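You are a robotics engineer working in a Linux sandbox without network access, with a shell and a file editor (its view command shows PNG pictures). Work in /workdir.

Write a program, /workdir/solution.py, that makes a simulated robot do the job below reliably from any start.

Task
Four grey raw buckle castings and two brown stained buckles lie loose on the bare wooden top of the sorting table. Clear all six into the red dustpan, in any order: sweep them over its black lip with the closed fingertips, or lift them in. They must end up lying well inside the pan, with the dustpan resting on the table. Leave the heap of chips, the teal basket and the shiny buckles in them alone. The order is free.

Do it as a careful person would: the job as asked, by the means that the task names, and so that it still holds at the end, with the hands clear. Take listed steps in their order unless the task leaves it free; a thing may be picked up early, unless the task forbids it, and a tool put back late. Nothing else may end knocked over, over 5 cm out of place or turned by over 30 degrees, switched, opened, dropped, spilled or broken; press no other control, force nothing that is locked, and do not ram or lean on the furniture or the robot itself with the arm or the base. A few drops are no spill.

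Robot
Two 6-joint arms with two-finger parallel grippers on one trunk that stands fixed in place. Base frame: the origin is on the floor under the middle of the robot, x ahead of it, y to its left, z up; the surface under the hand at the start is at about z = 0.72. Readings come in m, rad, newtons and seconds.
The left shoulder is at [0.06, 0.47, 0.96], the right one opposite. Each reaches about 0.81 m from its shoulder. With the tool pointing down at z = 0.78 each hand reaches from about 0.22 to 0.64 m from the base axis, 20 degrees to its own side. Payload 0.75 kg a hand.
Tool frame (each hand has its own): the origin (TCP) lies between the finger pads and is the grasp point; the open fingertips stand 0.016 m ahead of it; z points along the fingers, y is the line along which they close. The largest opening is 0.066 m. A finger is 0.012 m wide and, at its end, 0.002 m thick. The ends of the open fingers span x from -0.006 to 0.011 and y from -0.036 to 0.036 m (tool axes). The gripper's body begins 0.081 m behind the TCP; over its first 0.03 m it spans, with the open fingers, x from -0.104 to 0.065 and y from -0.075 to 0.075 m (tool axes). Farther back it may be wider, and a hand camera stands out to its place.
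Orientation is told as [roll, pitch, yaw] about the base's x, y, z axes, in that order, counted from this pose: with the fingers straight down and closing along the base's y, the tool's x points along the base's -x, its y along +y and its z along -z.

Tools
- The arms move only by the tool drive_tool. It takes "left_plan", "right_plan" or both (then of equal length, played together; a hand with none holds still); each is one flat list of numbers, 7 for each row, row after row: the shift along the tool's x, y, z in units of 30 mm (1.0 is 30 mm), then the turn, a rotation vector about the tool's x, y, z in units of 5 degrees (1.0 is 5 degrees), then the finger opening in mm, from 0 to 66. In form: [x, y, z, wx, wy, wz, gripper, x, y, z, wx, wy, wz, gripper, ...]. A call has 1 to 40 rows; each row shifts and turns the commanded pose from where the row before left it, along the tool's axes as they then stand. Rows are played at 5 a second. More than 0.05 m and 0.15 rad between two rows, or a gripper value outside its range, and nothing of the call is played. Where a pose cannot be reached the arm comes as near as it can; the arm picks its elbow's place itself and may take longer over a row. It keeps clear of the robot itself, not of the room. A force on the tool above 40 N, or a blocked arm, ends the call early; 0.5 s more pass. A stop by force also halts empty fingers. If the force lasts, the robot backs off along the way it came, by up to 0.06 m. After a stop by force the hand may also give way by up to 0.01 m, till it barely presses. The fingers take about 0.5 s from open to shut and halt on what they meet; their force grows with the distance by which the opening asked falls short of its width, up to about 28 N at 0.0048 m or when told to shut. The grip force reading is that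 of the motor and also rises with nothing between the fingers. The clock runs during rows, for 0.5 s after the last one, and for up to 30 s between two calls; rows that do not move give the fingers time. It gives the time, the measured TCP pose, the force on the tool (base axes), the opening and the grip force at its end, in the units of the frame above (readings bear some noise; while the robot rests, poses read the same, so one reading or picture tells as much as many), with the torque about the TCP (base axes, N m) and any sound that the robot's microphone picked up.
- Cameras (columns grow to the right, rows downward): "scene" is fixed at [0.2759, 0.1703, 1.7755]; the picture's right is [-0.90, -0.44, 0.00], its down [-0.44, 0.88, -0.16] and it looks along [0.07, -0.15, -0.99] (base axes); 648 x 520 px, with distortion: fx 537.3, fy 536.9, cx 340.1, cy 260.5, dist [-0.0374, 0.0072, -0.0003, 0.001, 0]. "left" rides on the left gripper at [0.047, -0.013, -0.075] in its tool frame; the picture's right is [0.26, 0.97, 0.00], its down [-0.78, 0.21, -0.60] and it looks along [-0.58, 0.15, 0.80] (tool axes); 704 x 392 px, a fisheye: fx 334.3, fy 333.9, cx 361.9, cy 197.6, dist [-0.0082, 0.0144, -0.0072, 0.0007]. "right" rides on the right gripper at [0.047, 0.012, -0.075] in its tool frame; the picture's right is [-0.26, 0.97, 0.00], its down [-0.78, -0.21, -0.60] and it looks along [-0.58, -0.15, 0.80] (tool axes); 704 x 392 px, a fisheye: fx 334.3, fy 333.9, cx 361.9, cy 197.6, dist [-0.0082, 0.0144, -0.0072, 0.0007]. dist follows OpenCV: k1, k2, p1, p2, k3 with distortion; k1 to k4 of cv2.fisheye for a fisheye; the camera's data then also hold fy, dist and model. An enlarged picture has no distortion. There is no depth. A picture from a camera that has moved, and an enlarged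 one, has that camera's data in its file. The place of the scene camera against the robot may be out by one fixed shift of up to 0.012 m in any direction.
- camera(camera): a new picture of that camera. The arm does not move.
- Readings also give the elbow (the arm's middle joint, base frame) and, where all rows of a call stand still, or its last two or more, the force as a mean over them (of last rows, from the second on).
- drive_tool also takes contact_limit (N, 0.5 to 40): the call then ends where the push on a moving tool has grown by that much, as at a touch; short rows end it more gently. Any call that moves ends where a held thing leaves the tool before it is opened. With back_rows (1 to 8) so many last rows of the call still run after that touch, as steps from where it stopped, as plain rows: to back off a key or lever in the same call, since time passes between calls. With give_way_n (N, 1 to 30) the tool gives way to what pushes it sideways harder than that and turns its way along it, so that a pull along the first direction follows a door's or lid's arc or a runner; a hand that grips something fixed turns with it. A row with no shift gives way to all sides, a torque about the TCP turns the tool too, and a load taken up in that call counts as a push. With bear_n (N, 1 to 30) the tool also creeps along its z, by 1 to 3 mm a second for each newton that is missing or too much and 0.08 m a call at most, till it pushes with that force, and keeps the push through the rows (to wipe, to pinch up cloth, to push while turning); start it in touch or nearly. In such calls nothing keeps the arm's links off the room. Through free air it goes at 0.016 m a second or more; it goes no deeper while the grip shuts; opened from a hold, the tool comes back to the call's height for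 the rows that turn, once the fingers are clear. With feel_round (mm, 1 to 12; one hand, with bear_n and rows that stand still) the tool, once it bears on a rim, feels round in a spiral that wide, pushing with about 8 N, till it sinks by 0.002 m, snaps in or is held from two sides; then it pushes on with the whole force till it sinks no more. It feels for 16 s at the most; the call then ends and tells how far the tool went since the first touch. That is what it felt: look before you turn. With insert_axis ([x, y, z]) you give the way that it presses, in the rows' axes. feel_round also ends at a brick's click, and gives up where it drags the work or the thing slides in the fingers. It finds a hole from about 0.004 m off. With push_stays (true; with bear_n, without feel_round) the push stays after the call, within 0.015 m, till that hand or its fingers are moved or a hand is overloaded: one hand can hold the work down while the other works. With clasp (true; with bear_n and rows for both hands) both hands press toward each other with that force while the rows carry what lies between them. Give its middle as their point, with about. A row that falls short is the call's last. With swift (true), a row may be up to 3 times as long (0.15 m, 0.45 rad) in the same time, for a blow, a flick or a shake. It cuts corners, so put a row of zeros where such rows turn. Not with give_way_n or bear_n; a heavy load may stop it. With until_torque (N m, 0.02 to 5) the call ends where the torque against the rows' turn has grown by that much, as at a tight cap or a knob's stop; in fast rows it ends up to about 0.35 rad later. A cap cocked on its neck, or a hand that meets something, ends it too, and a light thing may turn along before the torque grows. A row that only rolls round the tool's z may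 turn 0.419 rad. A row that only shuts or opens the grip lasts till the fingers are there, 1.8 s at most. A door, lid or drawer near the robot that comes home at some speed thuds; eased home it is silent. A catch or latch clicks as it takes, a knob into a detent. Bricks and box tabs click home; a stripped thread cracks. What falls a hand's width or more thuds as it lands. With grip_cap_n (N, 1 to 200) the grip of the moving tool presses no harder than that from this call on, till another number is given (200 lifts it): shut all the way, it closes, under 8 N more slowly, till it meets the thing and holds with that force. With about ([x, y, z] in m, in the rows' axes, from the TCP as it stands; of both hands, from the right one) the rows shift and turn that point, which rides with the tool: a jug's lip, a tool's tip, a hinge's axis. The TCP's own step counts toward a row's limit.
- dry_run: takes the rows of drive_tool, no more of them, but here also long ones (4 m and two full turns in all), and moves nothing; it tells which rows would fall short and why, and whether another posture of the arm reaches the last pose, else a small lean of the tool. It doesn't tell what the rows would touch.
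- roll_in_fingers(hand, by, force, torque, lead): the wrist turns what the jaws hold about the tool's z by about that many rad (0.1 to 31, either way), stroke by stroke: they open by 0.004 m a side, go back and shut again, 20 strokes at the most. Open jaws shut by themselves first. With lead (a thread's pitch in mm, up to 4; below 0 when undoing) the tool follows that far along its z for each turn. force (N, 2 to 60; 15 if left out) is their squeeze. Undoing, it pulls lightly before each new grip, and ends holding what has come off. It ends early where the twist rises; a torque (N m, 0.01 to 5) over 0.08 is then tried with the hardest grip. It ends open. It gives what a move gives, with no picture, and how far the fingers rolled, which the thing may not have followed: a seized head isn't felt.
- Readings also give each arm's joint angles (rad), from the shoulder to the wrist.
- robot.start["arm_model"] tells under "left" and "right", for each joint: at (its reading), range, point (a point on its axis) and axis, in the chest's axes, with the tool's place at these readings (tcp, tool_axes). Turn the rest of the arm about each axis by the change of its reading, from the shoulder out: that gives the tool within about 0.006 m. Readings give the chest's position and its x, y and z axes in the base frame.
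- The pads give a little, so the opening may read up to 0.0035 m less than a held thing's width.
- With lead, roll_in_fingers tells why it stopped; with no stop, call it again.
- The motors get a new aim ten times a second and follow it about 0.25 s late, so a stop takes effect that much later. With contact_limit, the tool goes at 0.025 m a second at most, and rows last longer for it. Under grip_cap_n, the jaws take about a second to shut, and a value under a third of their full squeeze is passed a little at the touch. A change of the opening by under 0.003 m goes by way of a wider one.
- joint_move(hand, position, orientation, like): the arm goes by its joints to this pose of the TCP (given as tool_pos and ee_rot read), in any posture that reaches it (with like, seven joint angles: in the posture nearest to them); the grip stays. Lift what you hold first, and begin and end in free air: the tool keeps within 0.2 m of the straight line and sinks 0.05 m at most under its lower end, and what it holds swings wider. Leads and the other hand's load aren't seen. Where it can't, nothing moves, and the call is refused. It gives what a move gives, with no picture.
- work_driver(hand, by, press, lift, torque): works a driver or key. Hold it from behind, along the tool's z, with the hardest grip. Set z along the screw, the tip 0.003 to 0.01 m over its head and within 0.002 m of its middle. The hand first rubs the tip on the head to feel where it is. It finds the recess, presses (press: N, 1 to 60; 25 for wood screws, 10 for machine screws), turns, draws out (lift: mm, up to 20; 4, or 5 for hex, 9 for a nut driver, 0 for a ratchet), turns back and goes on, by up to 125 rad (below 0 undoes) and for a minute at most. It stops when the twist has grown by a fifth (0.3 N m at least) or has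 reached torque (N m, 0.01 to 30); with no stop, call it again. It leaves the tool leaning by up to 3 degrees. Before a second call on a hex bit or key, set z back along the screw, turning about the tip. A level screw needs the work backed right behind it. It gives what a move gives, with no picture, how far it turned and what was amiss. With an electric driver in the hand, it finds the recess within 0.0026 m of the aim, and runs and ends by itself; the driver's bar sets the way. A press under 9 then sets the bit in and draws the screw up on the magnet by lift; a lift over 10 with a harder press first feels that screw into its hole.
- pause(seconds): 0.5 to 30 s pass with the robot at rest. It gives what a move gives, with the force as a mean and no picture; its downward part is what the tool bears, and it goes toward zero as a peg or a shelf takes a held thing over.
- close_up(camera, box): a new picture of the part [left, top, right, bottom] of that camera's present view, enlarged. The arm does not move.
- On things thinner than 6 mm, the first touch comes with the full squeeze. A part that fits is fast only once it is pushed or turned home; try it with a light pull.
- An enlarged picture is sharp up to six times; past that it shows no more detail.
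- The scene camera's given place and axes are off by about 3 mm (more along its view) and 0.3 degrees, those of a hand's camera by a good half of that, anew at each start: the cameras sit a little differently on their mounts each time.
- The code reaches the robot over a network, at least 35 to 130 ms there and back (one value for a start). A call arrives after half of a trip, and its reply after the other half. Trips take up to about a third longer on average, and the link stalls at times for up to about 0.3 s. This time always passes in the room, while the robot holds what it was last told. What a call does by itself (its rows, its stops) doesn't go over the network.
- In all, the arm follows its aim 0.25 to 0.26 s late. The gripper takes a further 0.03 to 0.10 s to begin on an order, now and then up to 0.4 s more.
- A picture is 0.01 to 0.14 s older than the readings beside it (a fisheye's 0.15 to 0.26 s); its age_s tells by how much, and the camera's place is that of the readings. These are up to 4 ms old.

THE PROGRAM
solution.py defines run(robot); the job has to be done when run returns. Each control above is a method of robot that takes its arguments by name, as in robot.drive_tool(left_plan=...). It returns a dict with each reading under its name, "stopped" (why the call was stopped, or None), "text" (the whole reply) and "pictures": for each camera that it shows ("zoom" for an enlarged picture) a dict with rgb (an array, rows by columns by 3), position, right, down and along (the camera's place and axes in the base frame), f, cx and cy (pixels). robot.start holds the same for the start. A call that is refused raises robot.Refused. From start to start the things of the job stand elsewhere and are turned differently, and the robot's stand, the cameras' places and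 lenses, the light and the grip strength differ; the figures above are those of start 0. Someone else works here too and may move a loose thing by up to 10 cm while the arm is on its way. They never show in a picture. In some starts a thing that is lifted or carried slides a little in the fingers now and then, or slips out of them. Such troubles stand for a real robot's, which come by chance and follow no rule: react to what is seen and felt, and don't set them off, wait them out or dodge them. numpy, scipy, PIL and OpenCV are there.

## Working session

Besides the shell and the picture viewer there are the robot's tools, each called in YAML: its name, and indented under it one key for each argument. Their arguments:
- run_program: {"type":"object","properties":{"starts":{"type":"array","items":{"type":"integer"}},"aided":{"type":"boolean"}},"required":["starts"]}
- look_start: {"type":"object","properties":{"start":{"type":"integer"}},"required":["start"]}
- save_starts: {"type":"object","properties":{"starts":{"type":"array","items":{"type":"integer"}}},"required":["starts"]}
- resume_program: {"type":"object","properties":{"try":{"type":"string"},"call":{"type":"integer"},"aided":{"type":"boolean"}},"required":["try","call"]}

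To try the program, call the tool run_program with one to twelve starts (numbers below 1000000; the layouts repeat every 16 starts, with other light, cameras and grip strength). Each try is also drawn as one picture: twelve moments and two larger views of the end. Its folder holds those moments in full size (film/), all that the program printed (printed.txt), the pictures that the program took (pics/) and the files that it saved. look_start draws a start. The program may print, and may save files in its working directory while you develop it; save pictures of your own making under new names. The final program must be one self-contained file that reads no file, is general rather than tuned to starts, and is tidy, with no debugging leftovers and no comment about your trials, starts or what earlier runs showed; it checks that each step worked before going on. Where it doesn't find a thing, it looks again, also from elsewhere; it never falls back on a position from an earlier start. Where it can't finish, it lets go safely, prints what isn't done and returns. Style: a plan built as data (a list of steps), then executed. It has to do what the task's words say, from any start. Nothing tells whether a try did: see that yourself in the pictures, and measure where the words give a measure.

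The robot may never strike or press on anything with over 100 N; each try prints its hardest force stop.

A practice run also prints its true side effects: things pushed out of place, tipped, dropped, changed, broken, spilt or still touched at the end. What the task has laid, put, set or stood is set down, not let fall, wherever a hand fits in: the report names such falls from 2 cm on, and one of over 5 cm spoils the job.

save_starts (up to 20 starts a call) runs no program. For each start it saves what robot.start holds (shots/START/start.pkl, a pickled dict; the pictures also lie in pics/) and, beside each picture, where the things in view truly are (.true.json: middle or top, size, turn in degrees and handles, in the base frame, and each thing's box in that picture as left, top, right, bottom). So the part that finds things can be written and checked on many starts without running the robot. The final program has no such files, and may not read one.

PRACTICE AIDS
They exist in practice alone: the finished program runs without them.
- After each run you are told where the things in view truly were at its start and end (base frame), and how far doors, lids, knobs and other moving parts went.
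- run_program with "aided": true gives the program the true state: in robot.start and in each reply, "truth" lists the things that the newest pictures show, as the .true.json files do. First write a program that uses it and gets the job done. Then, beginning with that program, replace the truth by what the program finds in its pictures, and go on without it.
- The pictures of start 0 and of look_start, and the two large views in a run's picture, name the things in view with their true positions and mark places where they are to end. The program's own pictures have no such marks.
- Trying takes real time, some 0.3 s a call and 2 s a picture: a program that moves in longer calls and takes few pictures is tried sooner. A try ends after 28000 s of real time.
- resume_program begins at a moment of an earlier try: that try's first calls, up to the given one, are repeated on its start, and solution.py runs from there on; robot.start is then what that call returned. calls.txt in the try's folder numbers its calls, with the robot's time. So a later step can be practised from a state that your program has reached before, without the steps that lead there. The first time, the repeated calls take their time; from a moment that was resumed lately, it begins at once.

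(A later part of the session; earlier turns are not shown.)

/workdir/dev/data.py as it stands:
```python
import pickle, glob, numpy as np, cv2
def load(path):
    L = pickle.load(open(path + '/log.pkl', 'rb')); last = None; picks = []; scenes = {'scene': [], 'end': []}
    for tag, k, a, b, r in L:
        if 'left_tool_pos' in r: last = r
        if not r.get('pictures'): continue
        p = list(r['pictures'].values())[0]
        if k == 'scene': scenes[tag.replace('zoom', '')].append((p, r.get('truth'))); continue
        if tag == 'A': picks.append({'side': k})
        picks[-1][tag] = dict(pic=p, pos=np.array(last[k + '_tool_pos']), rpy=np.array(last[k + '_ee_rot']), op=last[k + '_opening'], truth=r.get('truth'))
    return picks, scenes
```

View /workdir/view/a.png

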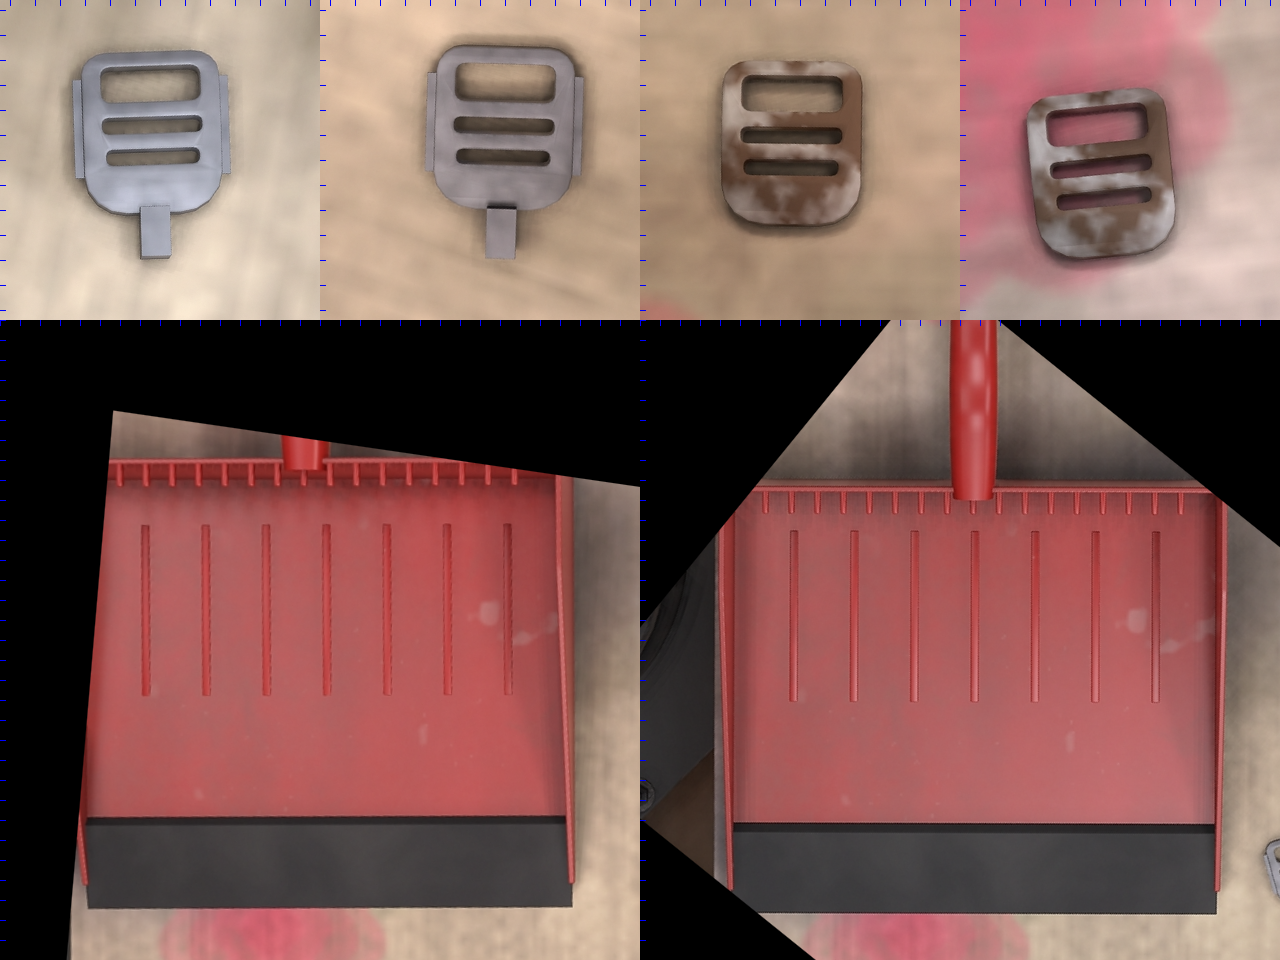

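```bash
cd /workdir; ls -ld --time-style=full-iso runs/003_start*/film.png solution.py | awk '{print $7,$9}'; mkdir -p src; cat > src/10_head.py <<'EOF'
"""Clear four raw castings and two stained buckles from the table into the dustpan.

The scene camera finds the pieces and the pan. From that a plan is built, a list of steps that
lifts one piece after the other in. Each step checks its result; when one fails, the hand lets go
safely, the table is surveyed again and a new plan is built for what is left.
"""
from dataclasses import dataclass, replace

import cv2
import numpy as np
from scipy.ndimage import map_coordinates
from scipy.optimize import least_squares, minimize
from scipy.spatial.transform import Rotation

# The room (base frame, m).
TABLE_Z = 0.72
WORK_AREA = np.array([[0.20, -0.46], [0.80, 0.56]])
EXPECTED = {"casting": 4, "stained buckle": 2}

# A piece in its own frame: x across, y along it, toward the sprue of a casting.
THICKNESS = 0.004
SPRUE_END = 0.0255

# The pan in its own frame: x from the back wall to the lip, y across.
PAN_HALF_WIDTH = 0.121
PAN_FLOOR_END = 0.170
PAN_LIP_END = 0.215
PAN_FLOOR_HEIGHT = 0.004
PAN_WALL_HEIGHT = 0.052
HANDLE_LENGTH = 0.128
HANDLE_HALF_WIDTH = 0.012
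HANDLE_HEIGHT = 0.064

# The hand.
FINGERS_DOWN = np.diag([-1.0, 1.0, -1.0])
TIP = np.array([0.002, 0.0, 0.016])     # middle of the fingertips, tool frame
WRIST_TO_TIP = 0.216
WRIST_REACH = 0.575                     # short of a straight elbow, where force readings run wild
FULL_OPENING = 0.066


class StepFailed(Exception):
    """A step did not have the result that the next one needs."""


# ---------------------------------------------------------------------------------- geometry

def turn(angle):
    c, s = np.cos(angle), np.sin(angle)
    return np.array([[c, -s], [s, c]])


def wrap(angle):
    return (angle + np.pi) % (2 * np.pi) - np.pi


def rotation(vector):
    return Rotation.from_rotvec(vector).as_matrix()


def rotation_vector(matrix):
    return Rotation.from_matrix(matrix).as_rotvec()


def above(xy, height):
    """The point or points at a height over the table."""
    xy = np.asarray(xy, float)
    return np.concatenate([xy, np.broadcast_to(TABLE_Z + height, xy.shape[:-1])[..., None]], -1)


def grid(xs, ys):
    return np.stack(np.meshgrid(xs, ys), -1)


@dataclass
class Placed:
    """Something that lies flat on the table."""
    xy: np.ndarray
    yaw: float

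    def to_base(self, local):
        return self.xy + np.asarray(local) @ turn(self.yaw).T

    def to_local(self, xy):
        return (np.asarray(xy) - self.xy) @ turn(self.yaw)


@dataclass
class Piece(Placed):
    kind: str
    score: float


EOF
cat > src/20_vision.py <<'EOF'
# ------------------------------------------------------------------------------------ pictures

class View:
    """A picture with its lens and the place of its camera."""

    def __init__(self, picture):
        self.picture = picture
        self.position = np.array(picture["position"], float)
        axes = np.array([picture["right"], picture["down"], picture["along"]]).T
        self.axes = Rotation.from_matrix(axes).as_matrix()

    def pixels(self, points):
        lens = self.picture
        x, y, z = np.moveaxis((points - self.position) @ self.axes, -1, 0)
        if lens.get("model") == "fisheye":
            radius = np.hypot(x, y) + 1e-12
            angle = np.arctan2(radius, z)
            scale = angle * np.polyval([*lens["dist"][3::-1], 1], angle ** 2) / radius
            u, v = x * scale, y * scale
        else:
            u, v = x / np.maximum(z, 1e-3), y / np.maximum(z, 1e-3)
            if lens.get("model") == "radial":
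                k1, k2, p1, p2, k3 = lens["dist"]
                r2 = u * u + v * v
                scale = np.polyval([k3, k2, k1, 1], r2)
                u, v = (u * scale + 2 * p1 * u * v + p2 * (r2 + 2 * u * u),
                        v * scale + 2 * p2 * u * v + p1 * (r2 + 2 * v * v))
        return np.stack([lens["f"] * u + lens["cx"], lens.get("fy", lens["f"]) * v + lens["cy"]], -1)

    def from_above(self, area, cell, height=THICKNESS):
        """The area of the table as seen from straight above."""
        places = grid(np.arange(area[0][0], area[1][0], cell), np.arange(area[0][1], area[1][1], cell))
        uv = self.pixels(above(places, height)).astype(np.float32)
        rgb = self.picture["rgb"]
        seen = ((uv > 0.5) & (uv < np.array(rgb.shape[1::-1]) - 1.5)).all(-1)
        return TopView(cv2.remap(rgb, uv, None, cv2.INTER_LINEAR).astype(np.float32), seen,
                       np.array(area[0], float), cell)


@dataclass
class TopView:
    """A map of the table: columns run along the base's x, rows along its y."""
    rgb: np.ndarray
    seen: np.ndarray
    origin: np.ndarray
    cell: float

    def place(self, column, row):
        return self.origin + self.cell * np.array([column, row])

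    def sample(self, layer, places):
        column, row = np.moveaxis((places - self.origin) / self.cell, -1, 0)
        return map_coordinates(layer, [row, column], order=1)

    def blur(self, layer, sigma):
        return cv2.GaussianBlur(layer.astype(np.float32), (0, 0), sigma / self.cell)

    def red(self):
        r, g, b = np.moveaxis(self.rgb, -1, 0)
        return self.seen & (r > 1.35 * np.maximum(g, b) + 8) & (g < 1.25 * b + 5)

    def teal(self):
        r, g, b = np.moveaxis(self.rgb, -1, 0)
        return self.seen & (np.minimum(g, b) > 1.35 * r + 12)

    def table_level(self):
        return np.percentile(self.rgb.mean(-1)[self.seen], 75) if self.seen.any() else 255.0

    def correlate(self, layer, offsets, weights):
        """For each cell, the weighted sum of the layer at these offsets from it."""
        cells = np.round(offsets / self.cell).astype(int)
        half = np.abs(cells).max()
        kernel = np.zeros((2 * half + 1, 2 * half + 1), np.float32)
        np.add.at(kernel, (cells[:, 1] + half, cells[:, 0] + half), weights)
        return cv2.filter2D(layer, -1, kernel, borderType=cv2.BORDER_CONSTANT)


def around(xy, radius):
    return np.array([np.asarray(xy) - radius, np.asarray(xy) + radius])


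def climb(score, start, steps):
    """The peak of a score next to the start."""
    simplex = np.vstack([np.zeros(len(steps)), np.eye(len(steps))])
    best = minimize(lambda x: -score(start + x * steps), simplex[0], method="Nelder-Mead",
                    options={"initial_simplex": simplex, "xatol": 0.05, "fatol": 1e-3})
    return start + best.x * steps, -best.fun


# -------------------------------------------------------------------------- finding the pieces

def rounded_outline(half_width, y_low, y_high, radius_low, radius_high):
    """Evenly spaced points on a rectangle with round corners, as rows of x, y, normal angle."""
    path = []
    for quarter, (side, y, radius) in enumerate([
            (1, y_high - radius_high, radius_high), (-1, y_high - radius_high, radius_high),
            (-1, y_low + radius_low, radius_low), (1, y_low + radius_low, radius_low)]):
        for angle in np.linspace(quarter, quarter + 1, 7) * np.pi / 2:
            path.append([side * (half_width - radius) + radius * np.cos(angle),
                         y + radius * np.sin(angle), angle])
    path = np.array(path + [path[0][:2] + [2 * np.pi]])
    length = np.r_[0, np.cumsum(np.linalg.norm(np.diff(path[:, :2], axis=0), axis=1))]
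    stations = np.arange(0, length[-1], 0.001)
    return np.column_stack([np.interp(stations, length, column) for column in path.T])


BODY_EDGES = np.vstack([rounded_outline(0.0140, -0.0165, 0.0165, 0.0055, 0.0100),
                        rounded_outline(0.0100, -0.0136, -0.0062, 0.0020, 0.0020),
                        rounded_outline(0.0100, -0.0032, 0.0002, 0.0016, 0.0016),
                        rounded_outline(0.0095, 0.0032, 0.0066, 0.0016, 0.0016)])
SPRUE_EDGES = np.array([edge for edge in rounded_outline(0.003, 0.010, SPRUE_END, 0.0005, 0.0005)
                        if edge[1] > 0.018])


class EdgeMap:
    """The direction of the edges in a top view, whichever of their sides is the brighter."""

    def __init__(self, top):
        self.top = top
        smooth = top.blur(np.log(top.rgb + 30), 0.0005)
        gx = cv2.Sobel(smooth, -1, 1, 0) / (8000 * top.cell)
        gy = cv2.Sobel(smooth, -1, 0, 1) / (8000 * top.cell)
        cos2, sin2 = (gx * gx - gy * gy).mean(-1), (2 * gx * gy).mean(-1)
        seen = cv2.erode(top.seen.astype(np.uint8), np.ones((7, 7), np.uint8))
        weight = seen / (np.hypot(cos2, sin2) + 0.03 ** 2)
        self.cos2, self.sin2 = cos2 * weight, sin2 * weight

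    def fit(self, edges, pose):
        """How well edges at the pose (x, y, yaw) lie on the picture's: 1 at best, 0 by chance."""
        places = pose[:2] + edges[:, :2] @ turn(pose[2]).T
        doubled = 2 * (edges[:, 2] + pose[2])
        return np.mean(self.top.sample(self.cos2, places) * np.cos(doubled)
                       + self.top.sample(self.sin2, places) * np.sin(doubled))

    def best_fits(self, edges):
        """For each cell, the best fit over all yaws, and that yaw."""
        best = np.full(self.cos2.shape, -1, np.float32)
        best_yaw = np.zeros_like(best)
        for yaw in np.radians(np.arange(0, 360, 10)):
            offsets, doubled = edges[:, :2] @ turn(yaw).T, 2 * (edges[:, 2] + yaw)
            fit = (self.top.correlate(self.cos2, offsets, np.cos(doubled) / len(edges))
                   + self.top.correlate(self.sin2, offsets, np.sin(doubled) / len(edges)))
            best_yaw[fit > best] = yaw
            np.maximum(best, fit, out=best)
        return best, best_yaw


def among_the_stock(top, xy):
    """Whether a place lies in the teal basket or on the heap of red and teal chips."""
    angles = np.radians(np.arange(0, 360, 5))
    ring = xy + np.array([radius * np.c_[np.cos(angles), np.sin(angles)]
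                          for radius in np.arange(0.020, 0.042, 0.003)])
    seen, teal, red = (top.sample(layer.astype(np.float32), ring).sum()
                       for layer in (top.seen, top.teal(), top.red()))
    return teal > 0.3 * seen or min(teal, red) > 0.03 * seen


def find_pieces(top, least_score=0.45):
    """The loose buckles in a top view, known by their outline and their three slots."""
    edges = EdgeMap(top)
    fits, yaws = edges.best_fits(BODY_EDGES)
    steps = np.array([0.001, 0.001, 0.06])
    pieces = []
    while fits.max() > 0.85 * least_score:
        row, column = np.unravel_index(fits.argmax(), fits.shape)
        cv2.circle(fits, (int(column), int(row)), int(0.02 / top.cell), -1.0, -1)
        if among_the_stock(top, top.place(column, row)):
            continue
        readings = []
        for yaw in (yaws[row, column], yaws[row, column] + np.pi):
            pose, score = climb(lambda pose: edges.fit(BODY_EDGES, pose),
                                np.r_[top.place(column, row), yaw], steps)
            sprue = edges.fit(SPRUE_EDGES, pose)
            kind = "casting" if sprue > 0.4 else "stained buckle"
            readings.append((score + 0.3 * max(sprue, 0.4), Piece(pose[:2], wrap(pose[2]), kind, score)))
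        piece = max(readings, key=lambda reading: reading[0])[1]
        if piece.score > least_score:
            pieces.append(piece)
    return pieces


# ----------------------------------------------------------------------------- finding the pan

def pan_pattern(spacing):
    """Points on and about the pan, with the weights that red and black have there."""
    points = grid(np.arange(-0.13, PAN_LIP_END + 0.025, spacing),
                  np.arange(-0.145, 0.1451, spacing)).reshape(-1, 2)
    x, y = points[:, 0], np.abs(points[:, 1])
    within = y < PAN_HALF_WIDTH
    floor = within & (x > 0) & (x < PAN_FLOOR_END)
    lip = within & (x >= PAN_FLOOR_END) & (x < PAN_LIP_END)
    rim = (x > -0.025) & (y > 2 * HANDLE_HALF_WIDTH) & ~floor
    handle = (x < 0) & (y < HANDLE_HALF_WIDTH)
    red = (floor | handle) / floor.sum() - 0.5 * rim / rim.sum()
    about_lip = (x > PAN_FLOOR_END - 0.025) & ~lip
    black = lip / lip.sum() - 0.7 * about_lip / about_lip.sum()
    return points, red, black


def find_pan(view):
    """The dustpan, known by its red floor and black lip, or None."""
    def layers(top):
        black = top.seen & (top.rgb.max(-1) < 0.55 * top.table_level()) & ~top.red()
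        return top.blur(top.red(), top.cell), top.blur(black, top.cell)

    top = view.from_above(WORK_AREA + [[-0.05], [0.05]], 0.005)
    red, black = layers(top)
    points, red_weights, black_weights = pan_pattern(0.005)
    guesses = []
    for yaw in np.radians(np.arange(0, 360, 6)):
        offsets = points @ turn(yaw).T
        fit = top.correlate(red, offsets, red_weights) + 0.5 * top.correlate(black, offsets, black_weights)
        row, column = np.unravel_index(fit.argmax(), fit.shape)
        guesses.append((fit.max(), *top.place(column, row), yaw))
    guess = np.array(max(guesses)[1:])

    top = view.from_above(around(guess[:2], 0.32), 0.002)
    red, black = layers(top)
    points, red_weights, black_weights = pan_pattern(0.0037)

    def fit(pose):
        places = Placed(pose[:2], pose[2]).to_base(points)
        return (top.sample(red, places) @ red_weights + top.sample(black, places) @ black_weights) / 2

    pose, score = climb(fit, guess, np.array([0.004, 0.004, 0.03]))
    return (Placed(pose[:2], wrap(pose[2])), score) if score > 0.45 else (None, score)


EOF
cat src/10_head.py src/20_vision.py > dev/vis.py
cat > dev/t_vis.py <<'EOF'
import sys, time, json, pickle; sys.path.insert(0, '/workdir/dev')
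from vis import *
from data import load
np.set_printoptions(precision=1, suppress=True, linewidth=170)
def body(t):
    y = np.radians(t['yaw']); return np.array(t['centre'][:2]) - (0.0045 * np.array([-np.sin(y), np.cos(y)]) if 'raw' in t['name'] else 0)
def show(ps, truth):
    T = [t for t in truth if t['name'] in ('raw buckle casting', 'stained buckle')]; out = []
    for p in ps:
        t = min(T, key=lambda t: np.linalg.norm(body(t) - p.xy)); d = (p.xy - body(t)) * 1000
        out.append(f"{p.kind[0]}{'' if ('raw' in t['name']) == (p.kind == 'casting') else '!'} {p.score:.2f} {np.linalg.norm(d):.0f}mm {np.degrees(wrap(p.yaw - np.radians(t['yaw']))):.0f}d" if np.linalg.norm(d) < 25 else f'FALSE {p.score:.2f} {p.xy * 1000}')
    return '; '.join(out)
if __name__ == '__main__':
    for run in sys.argv[1:]:
        P, S = load(run); print(run)
        for key in ('scene', 'end'):
            truth = S[key][0][1]; t0 = time.time(); pan, sc = find_pan(View(S[key][0][0])); tp = [t for t in truth if t['name'] == 'dustpan'][0]
            print(' pan', (pan.to_base([0.0435, 0]) - tp['centre'][:2]) * 1000, round(np.degrees(pan.yaw), 1), round(sc, 2), round(time.time() - t0, 1))
            top = View(S[key][0][0]).from_above(WORK_AREA, 0.0008)
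            for p, _ in S[key][1:]:
                z = View(p).from_above(WORK_AREA, 0.0008); top.rgb[z.seen] = z.rgb[z.seen]
            t0 = time.time(); print('  ', show(find_pieces(top, 0.33), truth), round(time.time() - t0, 1))
        for tag in 'BCD':
            print('  ', tag, ' | '.join(show(find_pieces(View(pk[tag]['pic']).from_above(around(pk[tag]['pos'][:2], 0.05), 0.0005), 0.3), S['scene'][0][1]) for pk in P))
EOF
python3 dev/t_vis.py runs/003_start0 runs/003_start1 runs/003_start3 runs/003_start6
```

```text
00:00:00.000000000 runs/003_start0/film.png
00:00:00.000000000 runs/003_start1/film.png
00:00:00.000000000 runs/003_start3/film.png
00:00:00.000000000 runs/003_start6/film.png
19:20:39.989180816 solution.py
runs/003_start0
 pan [1.6 6. ] 89.9 0.91 0.4
   s 0.70 11mm 1d; s! 0.73 8mm -2d; s! 0.74 7mm -1d; c 0.69 9mm 0d; s 0.68 10mm 0d; c 0.70 8mm -0d; s! 0.38 21mm 179d; FALSE 0.38 [268.8 -36.2]; FALSE 0.34 [473.5 -36.8]; FALSE 0.34 [ 377.5 -152.5]; FALSE 0.33 [268.3 -55.9]; FALSE 0.34 [373.9 -62.9]; s! 0.36 18mm 178d 3.1
 pan [1.1 6.5] 89.5 0.89 0.3
   s 0.86 9mm -0d; c 0.85 9mm -0d; s 0.81 8mm -0d; c 0.81 9mm -0d; c 0.84 10mm -1d; FALSE 0.39 [389.7  92.4]; FALSE 0.37 [280.9 -48.8]; FALSE 0.41 [316.8  41.1]; FALSE 0.34 [485.5 -50.6]; FALSE 0.36 [446.7  48. ]; FALSE 0.34 [385.8 -79.6]; s! 0.37 11mm 175d 3.1
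   B c 0.77 4mm -4d; s! 0.36 20mm 178d | c 0.74 3mm -4d; s! 0.34 20mm 176d | c 0.78 4mm -3d; s! 0.44 15mm 176d | c 0.76 3mm -2d; s! 0.36 17mm 178d | s 0.80 4mm 1d; s 0.32 23mm -1d; s 0.33 16mm -179d | s 0.81 4mm 1d; s 0.34 16mm -180d
   C c 0.77 4mm -3d; s! 0.36 19mm 178d | c 0.73 2mm -4d; s! 0.37 20mm 175d | c 0.75 4mm -3d; s! 0.45 16mm 176d | c 0.74 3mm -1d; s! 0.41 17mm 176d | s 0.83 3mm 1d; s 0.33 17mm 180d | s 0.84 2mm 3d; s 0.37 17mm -178d
   D c 0.77 3mm -4d; s! 0.39 18mm 177d | c 0.77 2mm -4d; s! 0.39 21mm 176d | c 0.76 4mm -2d; s! 0.46 16mm 177d | s! 0.70 5mm -4d; s! 0.46 17mm 176d | s 0.78 1mm 1d; s 0.34 20mm 0d; s 0.35 18mm 179d | s 0.81 1mm 1d; s 0.36 20mm 4d; s 0.37 19mm -180d
runs/003_start1
 pan [-11.1  -5.3] 89.7 0.93 0.3
   c 0.76 8mm 1d; c 0.75 7mm 1d; c 0.76 9mm 1d; c 0.72 8mm -0d; s 0.67 10mm 0d; s 0.64 9mm 1d; FALSE 0.39 [302.1 -43.9]; s 0.34 12mm 180d; FALSE 0.34 [ 404.2 -170. ]; FALSE 0.34 [437.1 -71.9]; FALSE 0.34 [383.  361.7]; s! 0.33 20mm 177d; s! 0.35 20mm 180d 2.8
 pan [-11.4  -5.4] 89.9 0.88 0.3
   c 0.80 10mm 0d; c 0.84 14mm 180d; c 0.85 16mm -178d; s! 0.78 11mm 1d; s 0.75 11mm 1d; s 0.78 10mm 1d; FALSE 0.37 [286.4 -65.6]; FALSE 0.35 [ 402. -191.]; FALSE 0.41 [369.5 131.9]; s 0.37 12mm -178d; FALSE 0.33 [373.4 -80.5]; FALSE 0.38 [453.4 100. ]; FALSE 0.35 [423.7 -80.5]; s! 0.35 19mm 179d; FALSE 0.34 [327.   21.3] 2.7
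   B c 0.81 1mm -1d; s! 0.43 20mm 179d | c 0.75 1mm -0d | c 0.78 1mm -0d; s! 0.33 19mm 180d | c 0.78 2mm -1d; s! 0.37 21mm 178d | s 0.81 2mm -3d; s 0.33 18mm 177d | s 0.79 2mm -2d; s 0.36 18mm 176d
   C c 0.81 2mm -0d; s! 0.41 20mm 179d | c 0.77 2mm -1d; s! 0.33 18mm 180d | c 0.78 1mm -0d; s! 0.32 20mm -180d | c 0.79 3mm -1d; s! 0.47 21mm 178d | s 0.81 2mm -2d | s 0.82 2mm -2d; s 0.37 17mm 177d
   D c 0.80 2mm -0d; s! 0.43 19mm 180d | c 0.79 2mm -1d; s! 0.34 20mm -179d | c 0.78 2mm -0d; s! 0.34 19mm 179d | c 0.79 3mm 0d; s! 0.49 20mm 180d | s 0.80 2mm -2d | s 0.80 2mm -3d; s 0.35 18mm 178d; s 0.37 19mm -3d
runs/003_start3
 pan [6.6 2.9] 90.0 0.93 0.3
   c 0.76 9mm 1d; c 0.73 9mm -1d; c 0.77 9mm -0d; s 0.67 9mm 0d; c 0.71 10mm 0d; s 0.64 9mm 2d; s! 0.41 12mm 179d; FALSE 0.35 [ 378.4 -205.3]; FALSE 0.34 [496.2 -81.1]; s! 0.39 13mm 179d; FALSE 0.33 [ 347.2 -205.5] 2.8
 pan [5.2 2.8] 90.0 0.88 0.3
   c 0.82 10mm -1d; c 0.81 9mm 0d; c 0.83 10mm 1d; c 0.75 9mm -1d; s 0.80 9mm 0d; s 0.77 8mm 0d; s! 0.45 20mm 178d; s! 0.39 20mm 178d; FALSE 0.36 [ 392.7 -203.6]; FALSE 0.35 [ 376.  -189.2]; FALSE 0.35 [493.8 -79.6]; FALSE 0.33 [ 406.2 -109.5]; s! 0.35 10mm 179d 2.8
   B c 0.79 2mm -1d; s! 0.32 21mm 176d | c 0.77 1mm -3d | c 0.79 5mm -2d | c 0.80 4mm -2d; s! 0.33 16mm -180d | s 0.81 3mm -6d; s 0.33 17mm 173d | s 0.81 4mm -6d; s 0.39 17mm 173d
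   C c 0.77 2mm -3d; s! 0.35 21mm 175d | c 0.76 1mm -2d; s! 0.35 20mm 177d | c 0.80 5mm -2d | c 0.79 4mm -3d; s! 0.38 16mm 179d | s 0.82 2mm -5d; s 0.33 18mm 173d | s 0.84 2mm -6d; s 0.41 18mm 173d
   D s! 0.76 1mm -3d; s! 0.33 21mm 174d | c 0.78 1mm -4d; s! 0.36 20mm 177d | c 0.81 4mm -2d; s! 0.33 24mm 177d | c 0.78 3mm -2d; s! 0.39 16mm 179d | s 0.80 1mm -6d; s 0.34 19mm 173d | s 0.83 1mm -6d; s 0.40 19mm 172d; s 0.35 19mm -7d
runs/003_start6
 pan [ 2.1 -0.1] 89.1 0.89 0.3
   c 0.77 6mm 1d; s! 0.72 7mm 1d; c 0.72 6mm 1d; s! 0.73 7mm 0d; s 0.66 3mm 1d; s 0.61 4mm 1d; s 0.39 23mm -178d; s! 0.35 13mm -179d; FALSE 0.34 [ 263.2 -144.8] 2.7
 pan [3.1 0.4] 89.3 0.83 0.3
   c 0.79 4mm 1d; c 0.79 3mm -1d; c 0.80 4mm -0d; c 0.77 4mm -0d; s 0.78 4mm -0d; s 0.74 2mm 2d; s! 0.40 20mm 179d; s! 0.38 22mm -56d; s! 0.34 20mm -180d; s! 0.35 19mm 180d; FALSE 0.33 [ 484.4 -155.7]; s 0.35 24mm -179d 2.8
   B c 0.78 4mm 1d; s! 0.33 19mm -180d | s! 0.71 2mm -1d; s! 0.34 18mm -176d | c 0.78 3mm 1d; s! 0.41 21mm -179d | c 0.79 1mm 1d; s! 0.41 19mm -179d | s 0.81 4mm 1d; s 0.31 16mm 180d | s 0.82 4mm 1d; s 0.38 17mm -179d
   C c 0.77 4mm 0d; s! 0.34 20mm -179d | c 0.75 2mm 2d; s! 0.36 19mm -179d | c 0.83 3mm 2d; s! 0.43 23mm -179d | c 0.79 1mm 1d; s! 0.41 20mm 180d | s 0.81 3mm 1d; s 0.33 17mm -179d | s 0.82 3mm 0d; s 0.39 18mm 180d
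   D c 0.79 4mm -1d; s! 0.36 21mm 179d | c 0.74 3mm 0d; s! 0.36 20mm -179d | c 0.80 4mm 1d; s! 0.43 24mm -179d | c 0.77 2mm 1d; s! 0.41 21mm -179d | s 0.79 2mm 2d | s 0.80 2mm 1d; s 0.40 19mm -180d; s 0.34 19mm 4d
```

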